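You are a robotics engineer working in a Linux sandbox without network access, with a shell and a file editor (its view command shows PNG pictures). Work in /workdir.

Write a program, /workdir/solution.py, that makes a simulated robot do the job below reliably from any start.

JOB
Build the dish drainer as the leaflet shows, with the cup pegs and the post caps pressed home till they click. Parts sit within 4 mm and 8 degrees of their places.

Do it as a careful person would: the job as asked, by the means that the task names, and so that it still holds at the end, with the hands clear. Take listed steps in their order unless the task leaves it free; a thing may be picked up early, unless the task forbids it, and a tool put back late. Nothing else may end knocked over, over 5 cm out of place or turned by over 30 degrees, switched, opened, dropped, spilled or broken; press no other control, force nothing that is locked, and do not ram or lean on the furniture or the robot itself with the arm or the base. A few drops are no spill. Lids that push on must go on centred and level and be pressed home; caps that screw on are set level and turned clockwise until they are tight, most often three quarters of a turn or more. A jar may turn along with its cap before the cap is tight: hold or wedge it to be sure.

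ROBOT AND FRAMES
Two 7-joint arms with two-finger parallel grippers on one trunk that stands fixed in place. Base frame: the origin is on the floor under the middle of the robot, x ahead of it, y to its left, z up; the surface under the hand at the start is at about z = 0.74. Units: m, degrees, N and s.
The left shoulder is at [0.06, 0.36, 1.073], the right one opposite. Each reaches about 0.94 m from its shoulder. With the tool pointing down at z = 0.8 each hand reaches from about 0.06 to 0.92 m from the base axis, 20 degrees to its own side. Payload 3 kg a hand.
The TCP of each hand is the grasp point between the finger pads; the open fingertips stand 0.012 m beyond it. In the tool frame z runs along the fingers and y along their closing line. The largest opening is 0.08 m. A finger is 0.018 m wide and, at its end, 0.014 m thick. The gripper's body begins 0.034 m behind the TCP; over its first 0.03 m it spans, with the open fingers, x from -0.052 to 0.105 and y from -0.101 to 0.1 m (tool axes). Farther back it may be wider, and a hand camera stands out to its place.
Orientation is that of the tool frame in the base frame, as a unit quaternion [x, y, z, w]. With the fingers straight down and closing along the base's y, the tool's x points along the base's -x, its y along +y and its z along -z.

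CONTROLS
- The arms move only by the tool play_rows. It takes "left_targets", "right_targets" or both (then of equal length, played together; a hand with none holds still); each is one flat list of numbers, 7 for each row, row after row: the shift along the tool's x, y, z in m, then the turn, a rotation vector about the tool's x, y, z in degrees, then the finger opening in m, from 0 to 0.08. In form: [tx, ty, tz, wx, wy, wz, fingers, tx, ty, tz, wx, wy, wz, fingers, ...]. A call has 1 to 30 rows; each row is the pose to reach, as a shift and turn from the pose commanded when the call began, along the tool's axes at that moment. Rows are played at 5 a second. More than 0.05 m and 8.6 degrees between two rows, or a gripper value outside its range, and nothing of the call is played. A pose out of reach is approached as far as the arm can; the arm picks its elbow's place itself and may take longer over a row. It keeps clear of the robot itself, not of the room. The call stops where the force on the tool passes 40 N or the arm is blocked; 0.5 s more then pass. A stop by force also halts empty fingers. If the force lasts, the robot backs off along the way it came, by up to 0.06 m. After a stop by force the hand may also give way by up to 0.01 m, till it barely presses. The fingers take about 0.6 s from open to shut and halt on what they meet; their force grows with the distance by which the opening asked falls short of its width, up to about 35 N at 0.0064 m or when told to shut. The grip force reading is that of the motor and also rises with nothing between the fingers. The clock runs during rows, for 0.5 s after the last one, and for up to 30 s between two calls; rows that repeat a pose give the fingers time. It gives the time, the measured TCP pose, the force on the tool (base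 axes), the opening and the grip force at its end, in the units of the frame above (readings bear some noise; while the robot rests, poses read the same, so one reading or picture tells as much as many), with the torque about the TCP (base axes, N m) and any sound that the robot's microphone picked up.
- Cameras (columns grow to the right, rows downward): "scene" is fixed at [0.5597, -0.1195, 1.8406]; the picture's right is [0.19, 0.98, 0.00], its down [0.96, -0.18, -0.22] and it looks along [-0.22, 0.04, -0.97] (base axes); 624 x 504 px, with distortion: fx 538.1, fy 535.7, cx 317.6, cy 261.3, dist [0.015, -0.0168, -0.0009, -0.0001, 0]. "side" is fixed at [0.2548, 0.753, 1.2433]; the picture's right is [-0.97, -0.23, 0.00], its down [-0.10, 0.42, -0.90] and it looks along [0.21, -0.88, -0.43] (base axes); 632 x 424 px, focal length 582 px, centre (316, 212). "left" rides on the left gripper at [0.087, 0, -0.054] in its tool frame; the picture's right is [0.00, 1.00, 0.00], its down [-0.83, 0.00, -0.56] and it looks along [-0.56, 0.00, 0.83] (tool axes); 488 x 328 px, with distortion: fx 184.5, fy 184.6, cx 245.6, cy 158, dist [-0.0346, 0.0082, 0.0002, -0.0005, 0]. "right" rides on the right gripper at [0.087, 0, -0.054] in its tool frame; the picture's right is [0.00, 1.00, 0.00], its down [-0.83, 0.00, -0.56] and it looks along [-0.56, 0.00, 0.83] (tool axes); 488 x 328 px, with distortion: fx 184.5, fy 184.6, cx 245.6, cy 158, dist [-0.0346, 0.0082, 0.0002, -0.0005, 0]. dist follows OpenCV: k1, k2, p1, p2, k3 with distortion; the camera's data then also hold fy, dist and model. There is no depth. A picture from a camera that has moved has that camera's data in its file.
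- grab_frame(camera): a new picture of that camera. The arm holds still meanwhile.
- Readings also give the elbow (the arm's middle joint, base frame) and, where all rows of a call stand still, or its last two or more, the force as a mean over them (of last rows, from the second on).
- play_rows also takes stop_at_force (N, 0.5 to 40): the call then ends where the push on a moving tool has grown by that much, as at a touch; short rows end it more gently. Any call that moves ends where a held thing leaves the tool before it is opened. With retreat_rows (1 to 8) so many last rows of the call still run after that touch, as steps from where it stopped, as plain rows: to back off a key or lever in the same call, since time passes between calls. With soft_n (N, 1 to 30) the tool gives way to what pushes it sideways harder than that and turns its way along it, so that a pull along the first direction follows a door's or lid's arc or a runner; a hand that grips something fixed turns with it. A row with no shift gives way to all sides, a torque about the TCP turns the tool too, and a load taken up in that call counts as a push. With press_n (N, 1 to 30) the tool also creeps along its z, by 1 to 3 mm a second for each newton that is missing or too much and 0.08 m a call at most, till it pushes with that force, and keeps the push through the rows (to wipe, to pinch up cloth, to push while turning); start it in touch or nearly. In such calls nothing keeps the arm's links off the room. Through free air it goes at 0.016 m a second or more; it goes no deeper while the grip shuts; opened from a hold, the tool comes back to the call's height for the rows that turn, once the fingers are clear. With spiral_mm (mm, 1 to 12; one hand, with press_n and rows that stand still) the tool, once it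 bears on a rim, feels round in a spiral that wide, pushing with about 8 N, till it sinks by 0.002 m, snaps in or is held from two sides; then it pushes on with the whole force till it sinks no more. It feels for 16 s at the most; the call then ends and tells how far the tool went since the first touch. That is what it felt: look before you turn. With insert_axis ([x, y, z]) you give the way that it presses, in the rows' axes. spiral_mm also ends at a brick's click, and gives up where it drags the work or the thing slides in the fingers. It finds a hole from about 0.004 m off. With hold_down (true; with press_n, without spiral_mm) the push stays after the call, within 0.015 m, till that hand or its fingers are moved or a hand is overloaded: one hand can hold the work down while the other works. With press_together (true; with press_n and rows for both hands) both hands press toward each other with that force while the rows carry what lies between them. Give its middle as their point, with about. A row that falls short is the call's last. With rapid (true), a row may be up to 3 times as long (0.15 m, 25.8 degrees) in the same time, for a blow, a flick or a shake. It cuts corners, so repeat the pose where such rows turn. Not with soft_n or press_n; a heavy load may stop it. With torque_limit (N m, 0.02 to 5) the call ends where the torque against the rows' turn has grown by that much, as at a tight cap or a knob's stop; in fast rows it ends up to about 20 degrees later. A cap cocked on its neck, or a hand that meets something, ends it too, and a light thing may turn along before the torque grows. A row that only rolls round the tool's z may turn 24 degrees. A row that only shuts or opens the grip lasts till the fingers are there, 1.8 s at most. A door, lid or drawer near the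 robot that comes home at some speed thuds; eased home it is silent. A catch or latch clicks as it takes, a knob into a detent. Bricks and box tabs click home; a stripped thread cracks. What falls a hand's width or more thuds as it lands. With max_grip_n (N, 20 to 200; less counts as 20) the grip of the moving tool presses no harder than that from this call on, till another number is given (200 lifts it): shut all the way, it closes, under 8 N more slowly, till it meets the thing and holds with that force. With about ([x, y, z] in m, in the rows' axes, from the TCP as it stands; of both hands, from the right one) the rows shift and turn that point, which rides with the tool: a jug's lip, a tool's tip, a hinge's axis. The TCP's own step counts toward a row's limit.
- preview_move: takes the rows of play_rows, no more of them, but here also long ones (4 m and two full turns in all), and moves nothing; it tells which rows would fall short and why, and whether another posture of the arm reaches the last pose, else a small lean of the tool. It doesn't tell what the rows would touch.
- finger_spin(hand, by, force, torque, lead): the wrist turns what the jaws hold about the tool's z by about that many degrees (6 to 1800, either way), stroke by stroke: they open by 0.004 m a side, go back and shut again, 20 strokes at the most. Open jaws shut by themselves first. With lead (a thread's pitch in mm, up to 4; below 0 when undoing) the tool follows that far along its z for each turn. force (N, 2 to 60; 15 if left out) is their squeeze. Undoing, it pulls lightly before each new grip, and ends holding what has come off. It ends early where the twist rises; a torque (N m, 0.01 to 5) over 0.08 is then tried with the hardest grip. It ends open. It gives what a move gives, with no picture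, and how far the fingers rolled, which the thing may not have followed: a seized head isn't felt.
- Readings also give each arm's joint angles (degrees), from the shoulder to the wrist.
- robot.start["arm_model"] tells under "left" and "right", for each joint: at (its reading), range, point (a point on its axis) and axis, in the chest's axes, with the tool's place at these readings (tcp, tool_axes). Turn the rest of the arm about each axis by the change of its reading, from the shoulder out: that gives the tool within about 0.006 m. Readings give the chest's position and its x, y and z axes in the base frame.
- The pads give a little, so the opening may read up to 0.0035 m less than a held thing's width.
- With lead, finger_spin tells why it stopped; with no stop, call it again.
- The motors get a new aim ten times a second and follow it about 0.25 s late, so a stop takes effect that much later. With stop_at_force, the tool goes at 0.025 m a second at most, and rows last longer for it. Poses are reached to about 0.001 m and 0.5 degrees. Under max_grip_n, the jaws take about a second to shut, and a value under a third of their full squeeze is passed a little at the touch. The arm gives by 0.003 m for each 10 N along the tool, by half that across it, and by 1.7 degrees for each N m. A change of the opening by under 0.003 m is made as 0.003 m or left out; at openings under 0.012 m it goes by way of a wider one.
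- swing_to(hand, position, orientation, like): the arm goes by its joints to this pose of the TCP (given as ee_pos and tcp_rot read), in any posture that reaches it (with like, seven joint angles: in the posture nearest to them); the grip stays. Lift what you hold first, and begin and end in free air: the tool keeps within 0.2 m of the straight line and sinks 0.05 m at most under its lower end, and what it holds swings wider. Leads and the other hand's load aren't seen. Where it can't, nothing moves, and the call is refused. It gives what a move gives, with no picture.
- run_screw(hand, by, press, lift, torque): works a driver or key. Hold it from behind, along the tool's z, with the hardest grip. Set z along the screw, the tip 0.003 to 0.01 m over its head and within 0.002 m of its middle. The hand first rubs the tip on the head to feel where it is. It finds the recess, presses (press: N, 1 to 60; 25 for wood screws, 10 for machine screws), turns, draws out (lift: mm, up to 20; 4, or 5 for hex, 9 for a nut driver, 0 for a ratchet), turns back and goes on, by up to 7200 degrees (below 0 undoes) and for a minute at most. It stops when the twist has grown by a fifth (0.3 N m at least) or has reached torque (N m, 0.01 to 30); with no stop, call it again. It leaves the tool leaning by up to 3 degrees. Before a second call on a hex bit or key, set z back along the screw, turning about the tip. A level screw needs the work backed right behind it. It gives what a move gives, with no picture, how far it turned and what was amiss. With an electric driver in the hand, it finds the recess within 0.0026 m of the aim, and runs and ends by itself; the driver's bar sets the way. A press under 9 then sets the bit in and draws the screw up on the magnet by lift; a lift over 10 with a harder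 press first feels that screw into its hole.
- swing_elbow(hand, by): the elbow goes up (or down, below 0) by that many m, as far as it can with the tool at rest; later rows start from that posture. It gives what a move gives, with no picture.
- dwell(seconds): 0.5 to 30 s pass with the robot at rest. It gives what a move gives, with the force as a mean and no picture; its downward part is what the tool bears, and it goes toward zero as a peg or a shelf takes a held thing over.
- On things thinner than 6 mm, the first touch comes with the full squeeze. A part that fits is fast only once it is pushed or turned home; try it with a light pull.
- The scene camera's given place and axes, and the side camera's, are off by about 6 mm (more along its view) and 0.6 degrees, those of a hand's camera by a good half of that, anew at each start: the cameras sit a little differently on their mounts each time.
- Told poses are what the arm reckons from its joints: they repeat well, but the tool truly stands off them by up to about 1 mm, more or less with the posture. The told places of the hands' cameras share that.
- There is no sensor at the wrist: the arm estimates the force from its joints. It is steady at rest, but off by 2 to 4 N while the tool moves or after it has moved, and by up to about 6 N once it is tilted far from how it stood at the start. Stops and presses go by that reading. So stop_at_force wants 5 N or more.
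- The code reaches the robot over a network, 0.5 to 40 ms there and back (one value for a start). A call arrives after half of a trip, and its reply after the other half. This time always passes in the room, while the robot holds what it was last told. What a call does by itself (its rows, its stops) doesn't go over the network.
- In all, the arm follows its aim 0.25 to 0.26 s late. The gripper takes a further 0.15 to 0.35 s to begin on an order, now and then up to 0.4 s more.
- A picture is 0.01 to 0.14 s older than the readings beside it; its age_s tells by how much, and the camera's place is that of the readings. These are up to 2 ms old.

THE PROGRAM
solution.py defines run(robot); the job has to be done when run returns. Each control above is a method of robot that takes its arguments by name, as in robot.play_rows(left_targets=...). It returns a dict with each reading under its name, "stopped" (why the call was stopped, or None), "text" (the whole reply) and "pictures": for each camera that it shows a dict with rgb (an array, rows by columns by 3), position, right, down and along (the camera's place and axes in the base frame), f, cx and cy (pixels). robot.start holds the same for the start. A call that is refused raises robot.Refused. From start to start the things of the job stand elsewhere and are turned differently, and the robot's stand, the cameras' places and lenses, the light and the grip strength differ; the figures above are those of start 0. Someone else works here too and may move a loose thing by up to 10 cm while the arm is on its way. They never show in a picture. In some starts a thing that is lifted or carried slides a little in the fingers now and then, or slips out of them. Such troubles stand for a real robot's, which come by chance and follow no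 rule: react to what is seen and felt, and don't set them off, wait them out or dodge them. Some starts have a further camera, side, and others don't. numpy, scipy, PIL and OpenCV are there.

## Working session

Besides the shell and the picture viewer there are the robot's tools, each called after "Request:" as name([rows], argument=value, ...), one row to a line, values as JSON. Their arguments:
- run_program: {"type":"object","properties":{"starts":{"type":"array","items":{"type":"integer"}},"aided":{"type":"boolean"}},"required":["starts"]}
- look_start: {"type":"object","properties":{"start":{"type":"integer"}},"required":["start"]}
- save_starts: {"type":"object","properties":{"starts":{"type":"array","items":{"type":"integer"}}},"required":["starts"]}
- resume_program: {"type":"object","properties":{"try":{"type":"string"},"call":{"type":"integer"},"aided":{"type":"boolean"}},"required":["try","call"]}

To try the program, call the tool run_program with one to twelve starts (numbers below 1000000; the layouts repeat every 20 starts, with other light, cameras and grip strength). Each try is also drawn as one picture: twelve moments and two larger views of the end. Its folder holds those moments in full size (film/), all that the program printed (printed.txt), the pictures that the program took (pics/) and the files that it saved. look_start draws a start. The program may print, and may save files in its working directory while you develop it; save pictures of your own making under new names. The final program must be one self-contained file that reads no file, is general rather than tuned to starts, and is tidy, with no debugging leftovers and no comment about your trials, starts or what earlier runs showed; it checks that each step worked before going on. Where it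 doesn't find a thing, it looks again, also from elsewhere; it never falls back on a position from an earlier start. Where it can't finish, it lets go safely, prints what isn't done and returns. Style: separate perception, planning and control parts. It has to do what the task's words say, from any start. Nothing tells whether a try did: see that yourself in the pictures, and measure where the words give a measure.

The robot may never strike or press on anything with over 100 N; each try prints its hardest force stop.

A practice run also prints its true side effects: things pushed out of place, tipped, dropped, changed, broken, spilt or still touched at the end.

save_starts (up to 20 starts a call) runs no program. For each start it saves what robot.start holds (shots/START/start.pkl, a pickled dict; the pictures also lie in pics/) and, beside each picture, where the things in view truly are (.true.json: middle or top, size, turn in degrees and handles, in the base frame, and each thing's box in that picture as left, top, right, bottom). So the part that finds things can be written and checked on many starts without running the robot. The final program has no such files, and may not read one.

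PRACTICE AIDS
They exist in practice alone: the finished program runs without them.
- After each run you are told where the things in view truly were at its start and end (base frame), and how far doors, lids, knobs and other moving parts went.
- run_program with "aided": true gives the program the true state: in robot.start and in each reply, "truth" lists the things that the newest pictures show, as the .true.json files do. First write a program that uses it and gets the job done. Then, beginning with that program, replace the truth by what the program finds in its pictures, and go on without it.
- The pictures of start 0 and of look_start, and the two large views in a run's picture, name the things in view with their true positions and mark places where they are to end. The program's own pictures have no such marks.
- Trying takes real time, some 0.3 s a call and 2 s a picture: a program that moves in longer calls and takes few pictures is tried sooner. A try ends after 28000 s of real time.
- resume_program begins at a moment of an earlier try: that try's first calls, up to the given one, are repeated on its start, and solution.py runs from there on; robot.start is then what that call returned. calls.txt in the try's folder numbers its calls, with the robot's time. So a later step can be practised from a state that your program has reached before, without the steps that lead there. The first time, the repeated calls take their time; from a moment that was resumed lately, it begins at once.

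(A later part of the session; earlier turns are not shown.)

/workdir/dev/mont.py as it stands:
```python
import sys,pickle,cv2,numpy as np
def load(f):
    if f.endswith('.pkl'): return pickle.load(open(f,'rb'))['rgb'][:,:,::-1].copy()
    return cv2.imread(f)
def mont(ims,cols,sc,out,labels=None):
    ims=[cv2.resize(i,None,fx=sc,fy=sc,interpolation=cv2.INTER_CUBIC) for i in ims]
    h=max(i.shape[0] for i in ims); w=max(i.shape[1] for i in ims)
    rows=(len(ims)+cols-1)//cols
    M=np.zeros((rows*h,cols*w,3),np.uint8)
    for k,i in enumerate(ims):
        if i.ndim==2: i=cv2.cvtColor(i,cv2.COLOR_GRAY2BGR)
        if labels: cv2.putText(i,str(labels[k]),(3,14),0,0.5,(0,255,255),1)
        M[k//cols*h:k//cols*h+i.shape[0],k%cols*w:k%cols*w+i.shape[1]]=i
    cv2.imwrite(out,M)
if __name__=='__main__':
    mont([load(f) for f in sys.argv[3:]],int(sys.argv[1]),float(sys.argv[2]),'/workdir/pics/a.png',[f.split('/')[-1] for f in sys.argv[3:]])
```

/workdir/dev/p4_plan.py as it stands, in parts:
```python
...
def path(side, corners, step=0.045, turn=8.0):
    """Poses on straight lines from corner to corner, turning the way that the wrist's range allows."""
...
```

```bash
cd /workdir && python3 - <<'E'
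import cv2,numpy as np,sys
sys.path.insert(0,'dev')
from mont import mont
P='runs/059_start120/pics/'
fs=['116','120','122','125','140','143','146','149','161','169']
mont([cv2.imread(P+f+'_right.png')[80:290,180:310].copy() for f in fs],5,2.4,'pics/a.png',fs)
E
grep -n "HOOP\|Handling" dev/p1_models.py; sed -n '/^def hoop/,/^def [a-gi-z]/p' dev/p1_models.py; sed -n '/^Handling/,/^}/p;/^HANDLING/,/^}/p' dev/p1_models.py; sed -n 89,118p dev/p4_plan.py
```

```text
234:HOOP, PEG, POT, POST, RAIL, CAP = (hoop_shape(), peg_shape(), pot_shape(), post_shape(),
239:IN_RACK = {HOOP: places([0], RACK_ROW, 4), PEG: places([-35], RACK_ROW, 4),
241:ON_BASE = {HOOP: places([0], (140, 106, 72, 38), 10), PEG: places((38, -38), (-62, -4), 10.7),
250:Handling = namedtuple("Handling", "height width yaw swing slide entry margin")
251:HANDLING = {HOOP: Handling(0.084, 0.013, 0, 15, 0, 0.018, 0.013),
252:            PEG: Handling(0.079, 0.013, 0, 0, 0, 0.015, None),
253:            POT: Handling(0.083, 0.054, 0, 0, 0.024, 0.011, 0.005),
254:            POST: Handling(0.101, 0.016, 0, 0, 0, 0.019, 0.014),
255:            RAIL: Handling(0.0145, 0.019, 90, 6, 0.01, 0.026, 0.005),
256:            CAP: Handling(0.0145, 0.023, 0, 0, 0, 0.012, None)}
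273:HELD_HOOP = restyled(HOOP, Contour(HOOP.solids[0], LIGHT, step=30),
275:SLEEVE = restyled(HOOP, Contour(HOOP.solids[0], WHITE, step=1.5))
292:    HOOP: [Sign(HOOP, square_edge(48, 13, 0, WHITE), SLEEVE, pose(z=0.0875), (-5, 0, 5), SLANTS, 0.012,
317:HANDLES = {HOOP: rod((14, 28, 42, 56), 6, -42) + rod((14, 28, 42, 56), 6, 42) + [Handle(pose(z=0.0875), 0.013)],
324:ORDER = (HOOP, PEG, POT, POST, RAIL, CAP)
def hoop_wires(heights, angles, glossy):
    """A hoop's two legs, with points at these heights and at these angles along their bends."""
    line = [(42, 0, z) for z in heights] + [(24 + 18 * np.cos(a), 0, 69.5 + 18 * np.sin(a)) for a in np.radians(angles)]
    return [Wire(np.array(line) * (side, MM, MM), 3 * MM, glossy) for side in (-MM, MM)]


def hoop_shape():
    sleeve = carry(pose(z=87.5 * MM, pitch=90), turned((4.9, -25.3), (6.5, -23.7), (6.5, 23.7), (4.9, 25.3)))
    legs = [turned((2.2, 0), (3, 1), (3, 70), x=x) for x in (-42, 42)]
    bends = [np.r_[circle(3, 70, 42 * side), circle(3, 84, 36 * side), circle(3, 90, 27 * side)]
             for side in (-1, 1)]
    layers = [Contour(sleeve, LIGHT, step=1.5)] + hoop_wires(spaced(2, 66, 4), spaced(0, 75, 15), True)
    return Shape("plate hoop", [sleeve] + legs + bends, layers, symmetry=180)


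def peg_shape():
Handling = namedtuple("Handling", "height width yaw swing slide entry margin")
HANDLING = {HOOP: Handling(0.084, 0.013, 0, 15, 0, 0.018, 0.013),
HANDLING = {HOOP: Handling(0.084, 0.013, 0, 15, 0, 0.018, 0.013),
            PEG: Handling(0.079, 0.013, 0, 0, 0, 0.015, None),
            PEG: Handling(0.079, 0.013, 0, 0, 0, 0.015, None),
            POT: Handling(0.083, 0.054, 0, 0, 0.024, 0.011, 0.005),
            POT: Handling(0.083, 0.054, 0, 0, 0.024, 0.011, 0.005),
            POST: Handling(0.101, 0.016, 0, 0, 0, 0.019, 0.014),
            POST: Handling(0.101, 0.016, 0, 0, 0, 0.019, 0.014),
            RAIL: Handling(0.0145, 0.019, 90, 6, 0.01, 0.026, 0.005),
            RAIL: Handling(0.0145, 0.019, 90, 6, 0.01, 0.026, 0.005),
            CAP: Handling(0.0145, 0.023, 0, 0, 0, 0.012, None)}
            CAP: Handling(0.0145, 0.023, 0, 0, 0, 0.012, None)}




def restyled(shape, *layers):
def restyled(shape, *layers):
    """The same part with other edges."""
    """The same part with other edges."""
    return Shape(shape.name, shape.solids, layers, symmetry=shape.symmetry)
    return Shape(shape.name, shape.solids, layers, symmetry=shape.symmetry)




def pot_ends():
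def pot_ends():
    arcs = []
    arcs = []
    for z, way in ((0, 1), (100, -1)):
    for z, way in ((0, 1), (100, -1)):
        ring = round_edge(27, z, WHITE)
        ring = round_edge(27, z, WHITE)
        arcs.append(chosen(ring._replace(inward=0 * ring.inward + (0, 0, way)), ring.points[:, 0] < -0.012))
        arcs.append(chosen(ring._replace(inward=0 * ring.inward + (0, 0, way)), ring.points[:, 0] < -0.012))
    return joined(arcs)
    return joined(arcs)




# A hoop from close by, and metal parts as they mirror the light when they lie with their -x side up.
# A hoop from close by, and metal parts as they mirror the light when they lie with their -x side up.
HELD_HOOP = restyled(HOOP, Contour(HOOP.solids[0], LIGHT, step=30),
HELD_HOOP = restyled(HOOP, Contour(HOOP.solids[0], LIGHT, step=30),
                     *hoop_wires((2, 14, 26, 36, 45, 53, 60, 65), spaced(0, 60, 4), False))
                     *hoop_wires((2, 14, 26, 36, 45, 53, 60, 65), spaced(0, 60, 4), False))
SLEEVE = restyled(HOOP, Contour(HOOP.solids[0], WHITE, step=1.5))
SLEEVE = restyled(HOOP, Contour(HOOP.solids[0], WHITE, step=1.5))
LYING_POST = restyled(POST, Contour(turned((7.1, 19), (7.1, 104)), WHITE, step=3),
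LYING_POST = restyled(POST, Contour(turned((7.1, 19), (7.1, 104)), WHITE, step=3),
                      Contour(turned((3.3, 104), (3.3, 128), (2.2, 130)), WHITE, 106, step=1),
                      Contour(turned((3.3, 104), (3.3, 128), (2.2, 130)), WHITE, 106, step=1),
                      Contour(turned((3, 0), (3.7, 1.5), (3.7, 19)), WHITE, -1, 17, 1))
                      Contour(turned((3, 0), (3.7, 1.5), (3.7, 19)), WHITE, -1, 17, 1))
LYING_POT = restyled(POT, pot_ends(), Contour(turned((25.5, 0), (25.5, 100)), WHITE, 4, 96, 5))
LYING_POT = restyled(POT, pot_ends(), Contour(turned((25.5, 0), (25.5, 100)), WHITE, 4, 96, 5))


# A cap on something as dark as itself.
# A cap on something as dark as itself.
DIM_CAP = restyled(CAP, round_edge(5.3, 0, DARK), round_edge(8.7, 18, ANY), Contour(CAP.solids[0], ANY, step=1.5))
DIM_CAP = restyled(CAP, round_edge(5.3, 0, DARK), round_edge(8.7, 18, ANY), Contour(CAP.solids[0], ANY, step=1.5))


# How a fallen part is sought: by a level outline (the mark) of a stretch of its body (the core).
# How a fallen part is sought: by a level outline (the mark) of a stretch of its body (the core).
#   spine: that stretch's middle on the part, with x along it
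#   spine: that stretch's middle on the part, with x along it
#   turns, tilts, slide, spins, rise: how the spine may differ from the mark that was found
#   turns, tilts, slide, spins, rise: how the spine may differ from the mark that was found
Sign = namedtuple("Sign", "model mark core spine turns tilts slide spins rise",
Sign = namedtuple("Sign", "model mark core spine turns tilts slide spins rise",
                  defaults=([0], [0], 0.002, [0], 0.0025))
                  defaults=([0], [0], 0.002, [0], 0.0025))
EITHER_WAY, SLANTS = (-4, 0, 4, 176, 180, 184), spaced(-56, 56, 7)
EITHER_WAY, SLANTS = (-4, 0, 4, 176, 180, 184), spaced(-56, 56, 7)
ALL_ROUND, STEEP = range(0, 360, 20), (-90, -82, -74, -66, -59, 90)
ALL_ROUND, STEEP = range(0, 360, 20), (-90, -82, -74, -66, -59, 90)
SIGNS = {
SIGNS = {
    HOOP: [Sign(HOOP, square_edge(48, 13, 0, WHITE), SLEEVE, pose(z=0.0875), (-5, 0, 5), SLANTS, 0.012,
    HOOP: [Sign(HOOP, square_edge(48, 13, 0, WHITE), SLEEVE, pose(z=0.0875), (-5, 0, 5), SLANTS, 0.012,
                range(0, 360, 4))],
                range(0, 360, 4))],
    PEG: [Sign(PEG, square_edge(70, 13, 0, BLUE), PEG, pose(z=0.056, pitch=-90), EITHER_WAY, SLANTS, 0.02),
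    PEG: [Sign(PEG, square_edge(70, 13, 0, BLUE), PEG, pose(z=0.056, pitch=-90), EITHER_WAY, SLANTS, 0.02),
          Sign(PEG, round_edge(6.5, 0, BLUE), PEG, pose(z=0.06, pitch=-90), ALL_ROUND, STEEP, 0.036)],
          Sign(PEG, round_edge(6.5, 0, BLUE), PEG, pose(z=0.06, pitch=-90), ALL_ROUND, STEEP, 0.036)],
    POST: [Sign(LYING_POST, square_edge(84, 15, 0, WHITE), LYING_POST, pose(z=0.062, pitch=-90), EITHER_WAY,
    POST: [Sign(LYING_POST, square_edge(84, 15, 0, WHITE), LYING_POST, pose(z=0.062, pitch=-90), EITHER_WAY,
                SLANTS, 0.03),
                SLANTS, 0.03),
           Sign(POST, round_edge(7.9, 0, WHITE), POST, pose(z=0.104, pitch=-90), ALL_ROUND, STEEP, 0.016)],
           Sign(POST, round_edge(7.9, 0, WHITE), POST, pose(z=0.104, pitch=-90), ALL_ROUND, STEEP, 0.016)],
    POT: [Sign(LYING_POT, square_edge(100, 46, 0, WHITE), LYING_POT, pose(-0.015, 0, 0.05, pitch=-90),
    POT: [Sign(LYING_POT, square_edge(100, 46, 0, WHITE), LYING_POT, pose(-0.015, 0, 0.05, pitch=-90),
               (-8, -4, 0, 4, 8), SLANTS, 0.006, [0], 0.015),
               (-8, -4, 0, 4, 8), SLANTS, 0.006, [0], 0.015),
          Sign(POT, round_edge(27, 0, WHITE), POT, pose(z=0.1), ALL_ROUND, (0, 9, 17, 25), 0.004),
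          Sign(POT, round_edge(27, 0, WHITE), POT, pose(z=0.1), ALL_ROUND, (0, 9, 17, 25), 0.004),
          Sign(POT, round_edge(27, 0, WHITE), POT, pose(roll=180))],
          Sign(POT, round_edge(27, 0, WHITE), POT, pose(roll=180))],
    RAIL: [Sign(RAIL, square_edge(354, 17, 0, WHITE), RAIL, pose(z=0.007, yaw=90), (-1.5, 0, 1.5), SLANTS / 3, 0.03,
    RAIL: [Sign(RAIL, square_edge(354, 17, 0, WHITE), RAIL, pose(z=0.007, yaw=90), (-1.5, 0, 1.5), SLANTS / 3, 0.03,
                range(-75, 91, 15))],
                range(-75, 91, 15))],
    CAP: [Sign(model, round_edge(12, 0, BLACK), model, pose(z=0.009, pitch=-90), ALL_ROUND,
    CAP: [Sign(model, round_edge(12, 0, BLACK), model, pose(z=0.009, pitch=-90), ALL_ROUND,
               (-90, -20, 0, 20, 90), 0.007, [0], 0.005) for model in (CAP, DIM_CAP)]}
               (-90, -20, 0, 20, 90), 0.007, [0], 0.005) for model in (CAP, DIM_CAP)]}


# Where a fallen part can be gripped: a frame with x along the handle. A flat handle is gripped along
# Where a fallen part can be gripped: a frame with x along the handle. A flat handle is gripped along
# its y only. A grip on a spare handle leaves room for the other hand to take the part over.
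# its y only. A grip on a spare handle leaves room for the other hand to take the part over.
Handle = namedtuple("Handle", "frame width spare flat", defaults=(False, False))
Handle = namedtuple("Handle", "frame width spare flat", defaults=(False, False))




def rod(heights, width, x=0):
def rod(heights, width, x=0):
    return [Handle(pose(x * MM, 0, z * MM, pitch=-90), width * MM, 12 < z <= 42) for z in heights]
    return [Handle(pose(x * MM, 0, z * MM, pitch=-90), width * MM, 12 < z <= 42) for z in heights]




HANDLES = {HOOP: rod((14, 28, 42, 56), 6, -42) + rod((14, 28, 42, 56), 6, 42) + [Handle(pose(z=0.0875), 0.013)],
HANDLES = {HOOP: rod((14, 28, 42, 56), 6, -42) + rod((14, 28, 42, 56), 6, 42) + [Handle(pose(z=0.0875), 0.013)],
           PEG: rod([3], 8) + rod((30, 38, 55, 72, 91), 13),
           PEG: rod([3], 8) + rod((30, 38, 55, 72, 91), 13),
           POST: rod([5], 8) + rod((29, 42, 60, 78, 95), 16) + rod([120], 7.2),
           POST: rod([5], 8) + rod((29, 42, 60, 78, 95), 16) + rod([120], 7.2),
           POT: rod((14, 28, 40, 55, 70, 85), 54),
           POT: rod((14, 28, 40, 55, 70, 85), 54),
           RAIL: [Handle(pose(0, y * MM, 7 * MM, 90, 0, roll), width * MM, abs(y) > 120, True)
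           RAIL: [Handle(pose(0, y * MM, 7 * MM, 90, 0, roll), width * MM, abs(y) > 120, True)
                  for y in (-125, -60, 0, 60, 125) for roll, width in ((0, 19), (90, 14))],
                  for y in (-125, -60, 0, 60, 125) for roll, width in ((0, 19), (90, 14))],
           CAP: rod([9], 23)}
           CAP: rod([9], 23)}
ORDER = (HOOP, PEG, POT, POST, RAIL, CAP)
ORDER = (HOOP, PEG, POT, POST, RAIL, CAP)
TABLE = 0.74
TABLE = 0.74


# The tool pointing down, and its camera's nominal place on it.
# The tool pointing down, and its camera's nominal place on it.
DOWN = pose(pitch=180)
DOWN = pose(pitch=180)
CAMERA = pose(0.0866, 0, -0.0538, pitch=-34.23) @ pose(yaw=90)
CAMERA = pose(0.0866, 0, -0.0538, pitch=-34.23) @ pose(yaw=90)




# The hand as boxes (lowest and highest corner) in the tool frame: body, bracket, camera and wrist.
# The hand as boxes (lowest and highest corner) in the tool frame: body, bracket, camera and wrist.
HAND = np.array([[(-34, -103, -130), (34, 103, -34)], [(-52, -40, -130), (0, 40, -34)],
HAND = np.array([[(-34, -103, -130), (34, 103, -34)], [(-52, -40, -130), (0, 40, -34)],
                 [(0, -26, -110), (106, 26, -34)], [(-60, -60, -300), (60, 60, -110)]]) * MM
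                 [(0, -26, -110), (106, 26, -34)], [(-60, -60, -300), (60, 60, -110)]]) * MM




def finger_boxes(opening):
def finger_boxes(opening):
    half = opening / 2 / MM
    half = opening / 2 / MM
    boxes = []
    boxes = []
    for width, inner, outer, low, high in ((9, 0, 14.5, -7, 12), (9, 1, 17, -11, -7), (9, 2, 20, -16, -11),
    for width, inner, outer, low, high in ((9, 0, 14.5, -7, 12), (9, 1, 17, -11, -7), (9, 2, 20, -16, -11),
                                           (11, 7, 23, -21, -16), (11, 7, 26, -34, -21)):
                                           (11, 7, 23, -21, -16), (11, 7, 26, -34, -21)):
        boxes += [[(-width, half + inner, low), (width, half + outer, high)],
        boxes += [[(-width, half + inner, low), (width, half + outer, high)],
                  [(-width, -half - outer, low), (width, -half - inner, high)]]
                  [(-width, -half - outer, low), (width, -half - inner, high)]]
    return np.array(boxes) * MM
    return np.array(boxes) * MM




def hand_shape(opening, step):
def hand_shape(opening, step):
    boxes = np.r_[HAND, finger_boxes(opening)]
    boxes = np.r_[HAND, finger_boxes(opening)]
    return Shape("hand", [lattice(*(spaced(*ends, step) for ends in box.T)) for box in boxes], [])
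    return Shape("hand", [lattice(*(spaced(*ends, step) for ends in box.T)) for box in boxes], [])




HAND_POINTS, SHUT = hand_shape(0.04, 0.025).points, finger_boxes(0)
HAND_POINTS, SHUT = hand_shape(0.04, 0.025).points, finger_boxes(0)
    return tool


def parking(side):
    x, y, z = PARKED[0]
    return aimed(x, y * SIDES[side], z)


def viewpoint(side, x, y, height, yaw=0, pitch=0):
    """The tool's pose that puts its camera at this height over a place on the table."""
    tool = pose(x, y, TABLE + height, yaw, pitch) @ DOWN @ pose(*-CAMERA[:3, 3])
    return within_reach(side, tool)


def leans(shape):
    """The hand's leans on a part; leaning farther on a hoop, its camera would look along the legs."""
    return [lean for lean in LEANS if shape is not HOOP or lean <= 10]


def grip_on(shape, lean):
    """The tool's pose on a part; a leaning hand grips higher, to keep its fingertips off the ground."""
    handling = HANDLING[shape]
    height = handling.height + 0.009 * abs(np.sin(np.radians(lean)))
    return pose(z=height, yaw=handling.yaw, pitch=lean) @ DOWN


def gripping(place, grip):
    """The tool's pose for this grip on a part that may lean a little: the hand does not lean with it."""
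    tool = upright(place) @ grip
    tool[:3, 3] = carry(place, grip[:3, 3])
```

View /workdir/pics/a.png

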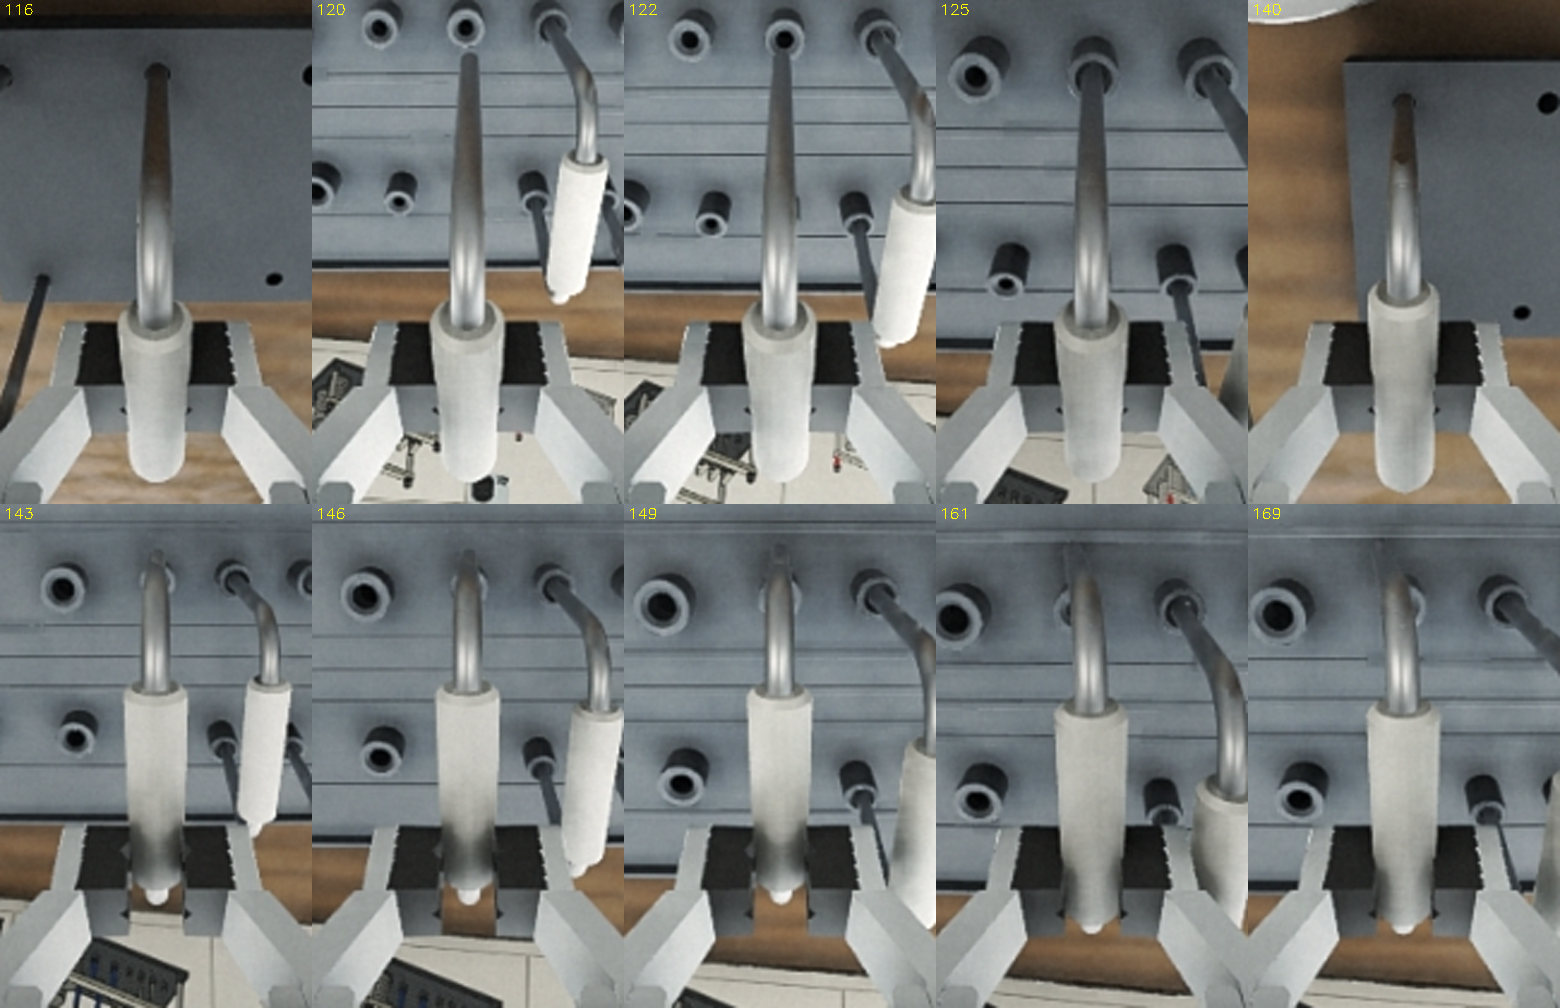

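```bash
cd /workdir && cmp solution.py dev/final_c.py && echo same && wc -l solution.py dev/p*.py && grep -n "^def \|^class \|    def " solution.py
```

```text
same
  2554 solution.py
    97 dev/p0_head.py
   352 dev/p1_models.py
   404 dev/p2_perception.py
   303 dev/p3_world.py
   625 dev/p4_plan.py
   196 dev/p5_control.py
   636 dev/p6_job.py
    47 dev/p7_debug.py
  5214 total
25:def pose(x=0.0, y=0.0, z=0.0, yaw=0.0, pitch=0.0, roll=0.0):
32:def twist(vector):
40:def difference(start, end):
46:def inverse(frame):
50:def carry(frame, points):
54:def shifted(frame, x=0.0, y=0.0, z=0.0):
58:def at_height(frame, z):
62:def heading(frame):
66:def tilt(frame):
70:def upright(frame):
74:def about(height, change):
78:def wrap(angle, period=360.0):
82:def apart(one, other):
87:def unit(vectors):
91:def spaced(low, high, step):
95:def lattice(*lines):
112:def joined(groups):
116:def chosen(edges, mask):
120:def circle(radius, z, x=0.0, y=0.0, count=None):
125:def round_edge(radius, z, cue, x=0.0, y=0.0):
131:def polygon_edge(corners, cue, step):
145:def square_edge(length_x, length_y, z, cue):
151:def turned(*profile, x=0.0, y=0.0):
160:def block(length_x, length_y, height):
167:def highest(points):
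173:def silhouette(solid, eye):
182:def wire_edges(wire, eye):
192:def within(outline, eye, points):
197:class Shape:
205:    def __init__(self, name, solids, layers, mark=None, symmetry=0):
212:    def sunk(self, depth):
218:    def edges(self, eye):
238:def places(xs, ys, z):
242:def base_shape():
255:def hoop_wires(heights, angles, glossy):
261:def hoop_shape():
270:def peg_shape():
277:def post_shape():
285:def pot_shape():
291:def rail_shape():
298:def cap_shape():
304:def rack_shape():
309:def leaflet_shape():
318:def stocked_rack(*kinds):
356:def restyled(shape, *layers):
361:def pot_ends():
410:def rod(heights, width, x=0):
434:def finger_boxes(opening):
444:def hand_shape(opening, step):
468:class View:
471:    def __init__(self, picture, mount=np.eye(4), opening=None, links=()):
485:    def remount(self, mount):
497:    def align(self, seen, place):
502:    def tool(self):
505:    def project(self, points, frame=None):
517:    def depth(self, points):
520:    def merit(self, points):
526:    def paint(self, image, solid, value):
534:    def cover(self, solids):
543:    def sees(self, points, cover):
548:    def sample(self, pixels, image=None):
552:    def visible_edges(self, shape, place, cover):
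563:def contrast(inner, outer, cue):
572:def trace(view, pixels, normals, cue, reach):
589:def adjust(residuals, values, spread):
601:def match(view, shape, place, cover, reach):
611:def freed(shape):
616:def nudges(turns=(0,), heights=(0,)):
620:def leanings(shape):
625:def scan(views, covers, shape, guesses, shifts=np.zeros((1, 3))):
644:def fit(views, shape, guess, spread=None, solids=(), radius=0.0, variants=None, pivot=0.0):
663:    def place(vector):
666:    def residuals(vector):
678:def fit_held(view, shape, held, least=-0.003, most=0.0):
692:def table_grid(step, z, area=TABLE_AREA):
697:def cells(points, step=CELL):
703:def slope_map(views, masks, grid, cue):
717:def spot(views, mark, heights, most, area=TABLE_AREA, solids=()):
741:def spot_standing(views, shape, most):
746:def fit_fallen(views, model, guess, solids):
752:def holes_near_foot(views, covers, place):
764:def follow_sign(views, sign, mark, solids):
781:def find_base(view, support=0.55):
789:def calibrate(views, base):
802:        def residuals(vector):
817:def wood_mask(view, base):
832:def map_table(views, base):
855:def best_views(views, place, count=2):
862:def sits_at(shape, place, slot):
870:def between(one, other):
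875:class Thing:
878:    def __init__(self, shape, place, model=None, support=1.0, seat=None):
883:    def fallen(self):
887:    def middle(self):
891:    def points(self):
895:    def solids(self):
899:    def tops(self):
902:    def rest_on_table(self):
908:    def overlaps(self, others):
916:class World:
921:    def __init__(self, base):
927:    def slot(self, shape, index):
937:    def open_slots(self, shape):
940:    def free_holes(self, shape):
944:    def fitted(self, shape, index, place):
947:    def take_in(self, part):
955:    def parts(self, shape):
958:    def strays(self, shape):
963:    def movable(self, part):
967:    def part_in(self, seat):
970:    def things(self, *left_out):
974:    def solids(self, *left_out):
977:    def tops(self, *left_out):
980:    def changed(self, gone=(), come=()):
986:    def loosened(self):
995:    def at_step(self, shape):
1003:    def on_table(self, points):
1006:    def on_base(self, place, margin=0.0):
1009:    def is_printed(self, point):
1013:    def standing(self, views, guess, radius):
1020:    def seated(self, views, part):
1026:    def candidates(self, views, shape):
1035:    def find_racks(self, views):
1048:    def find_leaflet(self, views):
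1057:    def admit(self, part, support):
1062:    def screens(self, *left_out):
1066:    def refresh(self, views, centre):
1076:    def fits_in_holes(self, views, shape):
1087:    def fits_by_signs(self, views, shape, centre, radius):
1105:    def is_new(self, model, found):
1110:    def bears(self, part, doubt):
1116:    def find_stray(self, views, shape, centre, radius, doubt):
1133:    def missing(self):
1136:    def survey(self, views):
1179:def shoulder(side):
1183:def bearing(side, tool):
1188:def aimed(x, y, z, yaw=0.0, pitch=0.0, roll=0.0):
1193:def tool_angles(side, tool):
1202:def wrist(side, tool):
1209:def arm_motion(model, joints):
1218:def stretch(side, tool):
1222:def strain(side, tool):
1233:def within_reach(side, tool, reserve=0.03):
1243:def parking(side):
1248:def viewpoint(side, x, y, height, yaw=0, pitch=0):
1254:def leans(shape):
1259:def grip_on(shape, lean):
1266:def gripping(place, grip):
1273:def settled(held, grip):
1279:def gap(boxes, tool, tops):
1290:def underside(boxes, tool):
1295:def hand_room(side, tool, tops):
1305:def crowding(side, tool, width, tops, clutter):
1326:def around(points, place, radius=0.26):
1330:def is_barred(side, tool, barred):
1334:def best_stand(side, shape, place, grip, tops, clutter, barred=()):
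1348:def plan_move(world, parts, target, barred=(), sides=tuple(SIDES)):
1370:def cost_to_take(world, part, place, choices=None):
1380:def free_places(world, part, starts, radius, margin):
1393:def plan_setting_aside(world, part, suits, radius):
1408:def plan_clearing(world):
1420:def plan_making_room(world, part):
1422:    def handy(scene, item, place):
1425:    def aside(scene, radius):
1428:    def out_of_the_way(other, wish):
1431:        def suits(place):
1447:def plan_relay(world, part, target):
1449:    def suits(place):
1457:def ways_to_grip(part):
1472:def offer(side, grip):
1480:def leaves_room(shape, handle, grip):
1486:def way_to_lay(shape, held):
1504:def plan_laying_down(world, side, load, width, barred):
1514:    def easy_to_retake(place):
1528:def skewing(tool, skew):
1533:def grasp_cost(grasp, tops, clutter):
1551:def hindrance(grasp, tops):
1556:def tip_grasps(cap):
1565:def grasps(part, takers):
1583:def takers_for(world, part, target, barred):
1591:def plan_rescue(world, part, choices, barred, movable):
1619:def plan_stowing(world, blocker, grasp):
1621:    def suits(place):
1629:def plan_unblocking(world, part, choices, barred):
1640:def ways_to_stroke(part, way):
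1661:def is_clear(stroke, tops):
1669:def slides(world, part, way, tops, barred):
1688:def plan_nudge(world, part, choices, barred, depth=2):
1703:def track(corners):
1709:def path(side, corners, step=0.045, turn=8.0):
1718:def clear_heights(world, tools, load=None):
1729:def over_all(world, tool, load=None):
1734:def plan_views(world, side, point, height, spread):
1744:def plan_route(world, side, start, end):
1754:    def cost(corners):
1761:def plan_way(world, side, start, end, load, direct):
1785:class Trouble(Exception):
1789:class Refusal(Trouble):
1793:class Stuck(Exception):
1797:class Missed(Trouble):
1800:    def __init__(self, shape, point):
1805:class Arm:
1808:    def __init__(self, robot, side):
1816:    def read(self, reply):
1829:    def check_load(self):
1834:    def links(self):
1840:    def look(self):
1847:    def rows(self, poses):
1851:    def order(self, control, goal, **arguments):
1861:    def play(self, poses, **options):
1864:    def swing_free(self, postures):
1873:    def raise_elbow(self):
1879:    def turn_joints(self, angles, rise=0.0):
1889:    def unwind(self):
1902:    def move(self, *goals, step=0.045, **options):
1914:    def creep(self, goal):
1918:    def close_in(self, goal, tolerance):
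1927:    def lift(self, height, step=0.045):
1930:    def push(self, z, force):
1939:    def feel_round(self):
1944:    def grip(self, width, tolerance=0.003):
1953:    def release(self, opening):
1969:class Job:
1970:    def __init__(self, robot):
1977:    def park(self, arm):
1992:    def travel(self, arm, goal):
2002:    def hover(self, arm, goal):
2006:    def take_over(self, side):
2014:    def view_from(self, arm, *place):
2017:    def view_at(self, arm, tool):
2024:    def scene_view(self):
2032:    def locate_base(self, scene):
2042:    def calibrate(self, arm, base):
2060:    def side_views(self, arm, base, places):
2064:    def survey(self):
2085:    def complete_survey(self, views):
2100:    def look_round(self, point, height, spread):
2106:    def look_closely(self, part):
2110:    def examine(self, part):
2119:    def sweep(self, shape, point, height, step, area):
2128:    def hunt(self, shape, point):
2142:    def track_base(self, views, radius, carried=()):
2152:    def refind_base(self, arm):
2167:    def measure(self, arm, plan, giver):
2201:    def bar(self, arm, tool):
2205:    def lose(self, part):
2211:    def take(self, arm, plan, giver=None):
2232:    def refit(self, part, views):
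2239:    def pick_up(self, arm, grasp):
2243:        def ready(rise=0.0, aside=0.0):
2267:    def check_hold(self, arm, view):
2281:    def line_up(self, arm, plan, index):
2286:        def goal(rise):
2300:    def seat(self, arm, plan, index, feel):
2325:    def put(self, arm, plan, index):
2337:    def inspect(self, arm, shape, index):
2351:    def audit(self):
2365:    def set_down(self, arm, goal, opening, into_holes):
2380:    def lay_down(self, arm):
2392:    def set_aside(self, plan, place):
2402:    def check_base(self, arm):
2407:    def install(self, plan, index):
2414:    def hand_over(self, giver, index):
2435:    def nudge(self, part, stroke):
2449:    def retrieve(self, part, index):
2483:    def step(self, shape):
2505:    def withdraw(self):
2521:    def record(self, trouble):
2526:    def undone(self):
2531:    def build(self):
2546:def run(robot):
```

```bash
cd /workdir && sed -n 250,300p solution.py && sed -n 365,466p solution.py && sed -n 596,692p solution.py
```

```text
    solids = [np.r_[block(196, 360, 10), lines[0].points, lines[1].points]]
    solids += [turned((outer, 10), (outer, z), x=x, y=y) for x, y, z, outer, _ in sockets]
    return Shape("base", solids, lines, mark=lines[0], symmetry=360)


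def hoop_wires(heights, angles, glossy):
    """A hoop's two legs, with points at these heights and at these angles along their bends."""
    line = [(42, 0, z) for z in heights] + [(24 + 18 * np.cos(a), 0, 69.5 + 18 * np.sin(a)) for a in np.radians(angles)]
    return [Wire(np.array(line) * (side, MM, MM), 3 * MM, glossy) for side in (-MM, MM)]


def hoop_shape():
    sleeve = carry(pose(z=87.5 * MM, pitch=90), turned((4.9, -25.3), (6.5, -23.7), (6.5, 23.7), (4.9, 25.3)))
    legs = [turned((2.2, 0), (3, 1), (3, 70), x=x) for x in (-42, 42)]
    bends = [np.r_[circle(3, 70, 42 * side), circle(3, 84, 36 * side), circle(3, 90, 27 * side)]
             for side in (-1, 1)]
    layers = [Contour(sleeve, LIGHT, step=1.5)] + hoop_wires(spaced(2, 66, 4), spaced(0, 75, 15), True)
    return Shape("plate hoop", [sleeve] + legs + bends, layers, symmetry=180)


def peg_shape():
    stem, collar = turned((6.5, 18), (6.5, 92.4), (3.6, 96)), turned((8.7, 16.5), (8.7, 17.6))
    foot = turned((3, 0), (4, 1.5), (4, 16))
    return Shape("cup peg", [stem, collar, foot],
                 [Contour(stem, BLUE, 26), Contour(collar, BLUE), Contour(foot, BLUE, -1, 14)])


def post_shape():
    shaft, pin = turned((7.9, 19), (7.9, 104)), turned((3.6, 104), (3.6, 128), (2.2, 130))
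    foot = turned((3, 0), (4, 1.5), (4, 19))
    layers = [Contour(pin, ANY, 112, step=1), round_edge(7.9, 104, LIGHT), Contour(shaft, ANY, 0, 98, 3),
              Contour(foot, ANY, -1, 14)]
    return Shape("corner post", [shaft, pin, foot], layers)


def pot_shape():
    wall = turned((27, 0), (27, 100))
    rim = [round_edge(26.9, 100, LIGHT), round_edge(24, 100, DARK)]
    return Shape("cutlery pot", [wall], rim + [Contour(wall, ANY, -1, 90, 4)], mark=joined(rim))


def rail_shape():
    bar = block(19, 354, 14)
    holes = [round_edge(4.8, z, DARK, y=y) for y in (-165, 165) for z in (0, 14)]
    return Shape("side rail", [bar], holes + [Contour(bar, LIGHT, step=5)],
                 mark=square_edge(19, 354, 14, LIGHT), symmetry=180)


def cap_shape():
    body = turned((11.5, 0), (11.5, 15.5), (8.7, 18))
    layers = [round_edge(5.3, 0, DARK), Contour(body, BLACK, step=1.5)]
        arcs.append(chosen(ring._replace(inward=0 * ring.inward + (0, 0, way)), ring.points[:, 0] < -0.012))
    return joined(arcs)


# A hoop from close by, and metal parts as they mirror the light when they lie with their -x side up.
HELD_HOOP = restyled(HOOP, Contour(HOOP.solids[0], LIGHT, step=30),
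                     *hoop_wires((2, 14, 26, 36, 45, 53, 60, 65), spaced(0, 60, 4), False))
SLEEVE = restyled(HOOP, Contour(HOOP.solids[0], WHITE, step=1.5))
LYING_POST = restyled(POST, Contour(turned((7.1, 19), (7.1, 104)), WHITE, step=3),
                      Contour(turned((3.3, 104), (3.3, 128), (2.2, 130)), WHITE, 106, step=1),
                      Contour(turned((3, 0), (3.7, 1.5), (3.7, 19)), WHITE, -1, 17, 1))
LYING_POT = restyled(POT, pot_ends(), Contour(turned((25.5, 0), (25.5, 100)), WHITE, 4, 96, 5))

# A cap on something as dark as itself.
DIM_CAP = restyled(CAP, round_edge(5.3, 0, DARK), round_edge(8.7, 18, ANY), Contour(CAP.solids[0], ANY, step=1.5))

# How a fallen part is sought: by a level outline (the mark) of a stretch of its body (the core).
#   spine: that stretch's middle on the part, with x along it
#   turns, tilts, slide, spins, rise: how the spine may differ from the mark that was found
Sign = namedtuple("Sign", "model mark core spine turns tilts slide spins rise",
                  defaults=([0], [0], 0.002, [0], 0.0025))
EITHER_WAY, SLANTS = (-4, 0, 4, 176, 180, 184), spaced(-56, 56, 7)
ALL_ROUND, STEEP = range(0, 360, 20), (-90, -82, -74, -66, -59, 90)
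SIGNS = {
    HOOP: [Sign(HOOP, square_edge(48, 13, 0, WHITE), SLEEVE, pose(z=0.0875), (-5, 0, 5), SLANTS, 0.012,
                range(0, 360, 4))],
    PEG: [Sign(PEG, square_edge(70, 13, 0, BLUE), PEG, pose(z=0.056, pitch=-90), EITHER_WAY, SLANTS, 0.02),
          Sign(PEG, round_edge(6.5, 0, BLUE), PEG, pose(z=0.06, pitch=-90), ALL_ROUND, STEEP, 0.036)],
    POST: [Sign(LYING_POST, square_edge(84, 15, 0, WHITE), LYING_POST, pose(z=0.062, pitch=-90), EITHER_WAY,
                SLANTS, 0.03),
           Sign(POST, round_edge(7.9, 0, WHITE), POST, pose(z=0.104, pitch=-90), ALL_ROUND, STEEP, 0.016)],
    POT: [Sign(LYING_POT, square_edge(100, 46, 0, WHITE), LYING_POT, pose(-0.015, 0, 0.05, pitch=-90),
               (-8, -4, 0, 4, 8), SLANTS, 0.006, [0], 0.015),
          Sign(POT, round_edge(27, 0, WHITE), POT, pose(z=0.1), ALL_ROUND, (0, 9, 17, 25), 0.004),
          Sign(POT, round_edge(27, 0, WHITE), POT, pose(roll=180))],
    RAIL: [Sign(RAIL, square_edge(354, 17, 0, WHITE), RAIL, pose(z=0.007, yaw=90), (-1.5, 0, 1.5), SLANTS / 3, 0.03,
                range(-75, 91, 15))],
    CAP: [Sign(model, round_edge(12, 0, BLACK), model, pose(z=0.009, pitch=-90), ALL_ROUND,
               (-90, -20, 0, 20, 90), 0.007, [0], 0.005) for model in (CAP, DIM_CAP)]}

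# Where a fallen part can be gripped: a frame with x along the handle. A flat handle is gripped along
# its y only. A grip on a spare handle leaves room for the other hand to take the part over.
Handle = namedtuple("Handle", "frame width spare flat", defaults=(False, False))


def rod(heights, width, x=0):
    return [Handle(pose(x * MM, 0, z * MM, pitch=-90), width * MM, 12 < z <= 42) for z in heights]


HANDLES = {HOOP: rod((14, 28, 42, 56), 6, -42) + rod((14, 28, 42, 56), 6, 42) + [Handle(pose(z=0.0875), 0.013)],
           PEG: rod([3], 8) + rod((30, 38, 55, 72, 91), 13),
           POST: rod([5], 8) + rod((29, 42, 60, 78, 95), 16) + rod([120], 7.2),
           POT: rod((14, 28, 40, 55, 70, 85), 54),
           RAIL: [Handle(pose(0, y * MM, 7 * MM, 90, 0, roll), width * MM, abs(y) > 120, True)
                  for y in (-125, -60, 0, 60, 125) for roll, width in ((0, 19), (90, 14))],
           CAP: rod([9], 23)}
ORDER = (HOOP, PEG, POT, POST, RAIL, CAP)
TABLE = 0.74

# The tool pointing down, and its camera's nominal place on it.
DOWN = pose(pitch=180)
CAMERA = pose(0.0866, 0, -0.0538, pitch=-34.23) @ pose(yaw=90)


# The hand as boxes (lowest and highest corner) in the tool frame: body, bracket, camera and wrist.
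HAND = np.array([[(-34, -103, -130), (34, 103, -34)], [(-52, -40, -130), (0, 40, -34)],
                 [(0, -26, -110), (106, 26, -34)], [(-60, -60, -300), (60, 60, -110)]]) * MM


def finger_boxes(opening):
    half = opening / 2 / MM
    boxes = []
    for width, inner, outer, low, high in ((9, 0, 14.5, -7, 12), (9, 1, 17, -11, -7), (9, 2, 20, -16, -11),
                                           (11, 7, 23, -21, -16), (11, 7, 26, -34, -21)):
        boxes += [[(-width, half + inner, low), (width, half + outer, high)],
                  [(-width, -half - outer, low), (width, -half - inner, high)]]
    return np.array(boxes) * MM


def hand_shape(opening, step):
    boxes = np.r_[HAND, finger_boxes(opening)]
    return Shape("hand", [lattice(*(spaced(*ends, step) for ends in box.T)) for box in boxes], [])


HAND_POINTS, SHUT = hand_shape(0.04, 0.025).points, finger_boxes(0)

# ---------------------------------------------------------------------------
# Perception
# ---------------------------------------------------------------------------

Fit = namedtuple("Fit", "pose support count")

# How far a thing may be off a guess: its shift in m and its turn in degrees.
FLAT = np.array([0.02, 0.02, 1e-5, 1e-3, 1e-3, 10.0])
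ROUND = np.array([0.02, 0.02, 1e-5, 1e-3, 1e-3, 1e-3])
LOOSE = np.array([0.02, 0.02, 0.006, 0.7, 0.7, 5.0])
SEATED = np.array([0.001, 0.001, 0.0005, 2.0, 2.0, 1.0])
GAMMA = 2.2
TABLE_AREA = (0.14, 0.96, -0.82, 0.58)
CELL = 0.01
LYING_HEIGHTS, PERCHED_HEIGHTS = spaced(0.005, 0.04, 0.004), spaced(0.047, 0.14, 0.008)

        normal = slopes.T @ (slopes * weights[:, None]) + np.eye(len(values))
        change = -np.linalg.solve(normal, slopes.T @ (weights * now) + values / spread)
    return values + change * spread


def match(view, shape, place, cover, reach):
    """Model points, their normals, the edge pixels found for them, and the count of points tried."""
    edges, pixels, normals = view.visible_edges(shape, place, cover)
    if not len(pixels):
        return edges.points, normals, pixels, 0
    offsets, clear = trace(view, pixels, normals, edges.cue, reach)
    found = pixels + offsets[:, None] * normals
    return edges.points[clear], normals[clear], found[clear], len(pixels)


def freed(shape):
    """The spread for a standing thing whose height is measured too."""
    return (FLAT if shape.symmetry else ROUND) + (0, 0, 0.001, 0, 0, 0)


def nudges(turns=(0,), heights=(0,)):
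    return [pose(z=height, yaw=turn) for turn in turns for height in heights]


def leanings(shape):
    """The ways in which a part may lean in its holes."""
    return [pose(roll=lean) for lean in ((0, -2.5, 2.5, -5, 5) if shape is HOOP else (0,))]


def scan(views, covers, shape, guesses, shifts=np.zeros((1, 3))):
    """The guess, and its shift along its own axes, that puts the most contrast on the model's edges."""
    best_score, best = -np.inf, guesses[0]
    for place in guesses:
        total, count = np.zeros(len(shifts)), 10
        for view, cover in zip(views, covers):
            edges, _, normals = view.visible_edges(shape, place, cover)
            if len(normals):
                keep = slice(None, None, 1 + len(normals) * len(views) // 200)
                edges, normals = chosen(edges, keep), normals[keep, None]
                pixels = view.project(carry(place, edges.points[:, None] + shifts))
                inner, outer = view.sample(pixels + 0.8 * normals), view.sample(pixels - 0.8 * normals)
                strength = contrast(inner, outer, edges.cue) / (20 + (inner + outer).mean(-1) / 2)
                total, count = total + np.tanh(3 * strength).sum(0), count + len(normals)
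        if total.max() / count > best_score:
            best_score, best = total.max() / count, place @ pose(*shifts[total.argmax()])
    return best


def fit(views, shape, guess, spread=None, solids=(), radius=0.0, variants=None, pivot=0.0):
    """Refine a pose on the pictures' edges. Support is the share of visible edge that agrees.

    The search takes in level shifts up to the radius and the given variants of the guess.
    The thing turns about the point that lies at the pivot's height.
    """
    if not views:
        return Fit(guess, 0.0, 0)
    if spread is None:
        spread = FLAT if shape.symmetry else ROUND
    solids = [solid for solid in solids if solid[:, 2].max() > guess[2, 3] + 0.02]
    covers = [view.cover(solids) for view in views]
    if radius or variants:
        pixel = np.linalg.norm(guess[:3, 3] - views[0].eye) / views[0].focal[0]
        line = np.unique(spaced(-radius, radius, np.clip(0.7 * pixel, 0.0006, 0.002)))
        shifts = lattice(line, line, [0])
        shifts = shifts[np.linalg.norm(shifts, axis=1) <= radius]
        guess = scan(views[:1], covers, shape, [guess @ variant for variant in variants or nudges()], shifts)

    def place(vector):
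        return guess @ about(pivot, twist(vector))

    def residuals(vector):
        return np.concatenate([((view.project(carry(place(vector), points)) - found) * normals).sum(1)
                               for view, (points, normals, found, _) in zip(views, matches)])

    values = np.zeros(6)
    for reach in (2.5, 1.5, 1.25, 1.25):
        matches = [match(view, shape, place(values), cover, reach) for view, cover in zip(views, covers)]
        values = adjust(residuals, values, spread)
    tried = sum(entry[3] for entry in matches)
    return Fit(place(values), (np.abs(residuals(values)) < 0.8).sum() / max(tried, 1), tried)


def fit_held(view, shape, held, least=-0.003, most=0.0):
    """A held part's pose in the tool frame, if it has swung between the pads or slid down this far."""
    handling = HANDLING[shape]
    swings = sorted(np.unique(spaced(-handling.swing, handling.swing, 1.2)), key=abs)
    slides = spaced(least, most, 0.0015) if most else [0]
    variants = [about(handling.height, pose(z=-slide, roll=swing)) for slide in slides for swing in swings]
    spread = np.array([1e-4, 3e-4, 0.002 if most else 1e-4, 1.2 if handling.swing else 0.01, 0.01, 0.01])
    # A hoop's leg is faint beside what lies behind it, so each of its swings is fitted by itself.
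    model, groups = (HELD_HOOP, [[variant] for variant in variants]) if shape is HOOP else (shape, [variants])
    found = max((fit([view], model, view.tool @ held, spread, variants=group, pivot=handling.height)
                 for group in groups), key=lambda each: each.support)
    return found._replace(pose=inverse(view.tool) @ found.pose)


def table_grid(step, z, area=TABLE_AREA):
```

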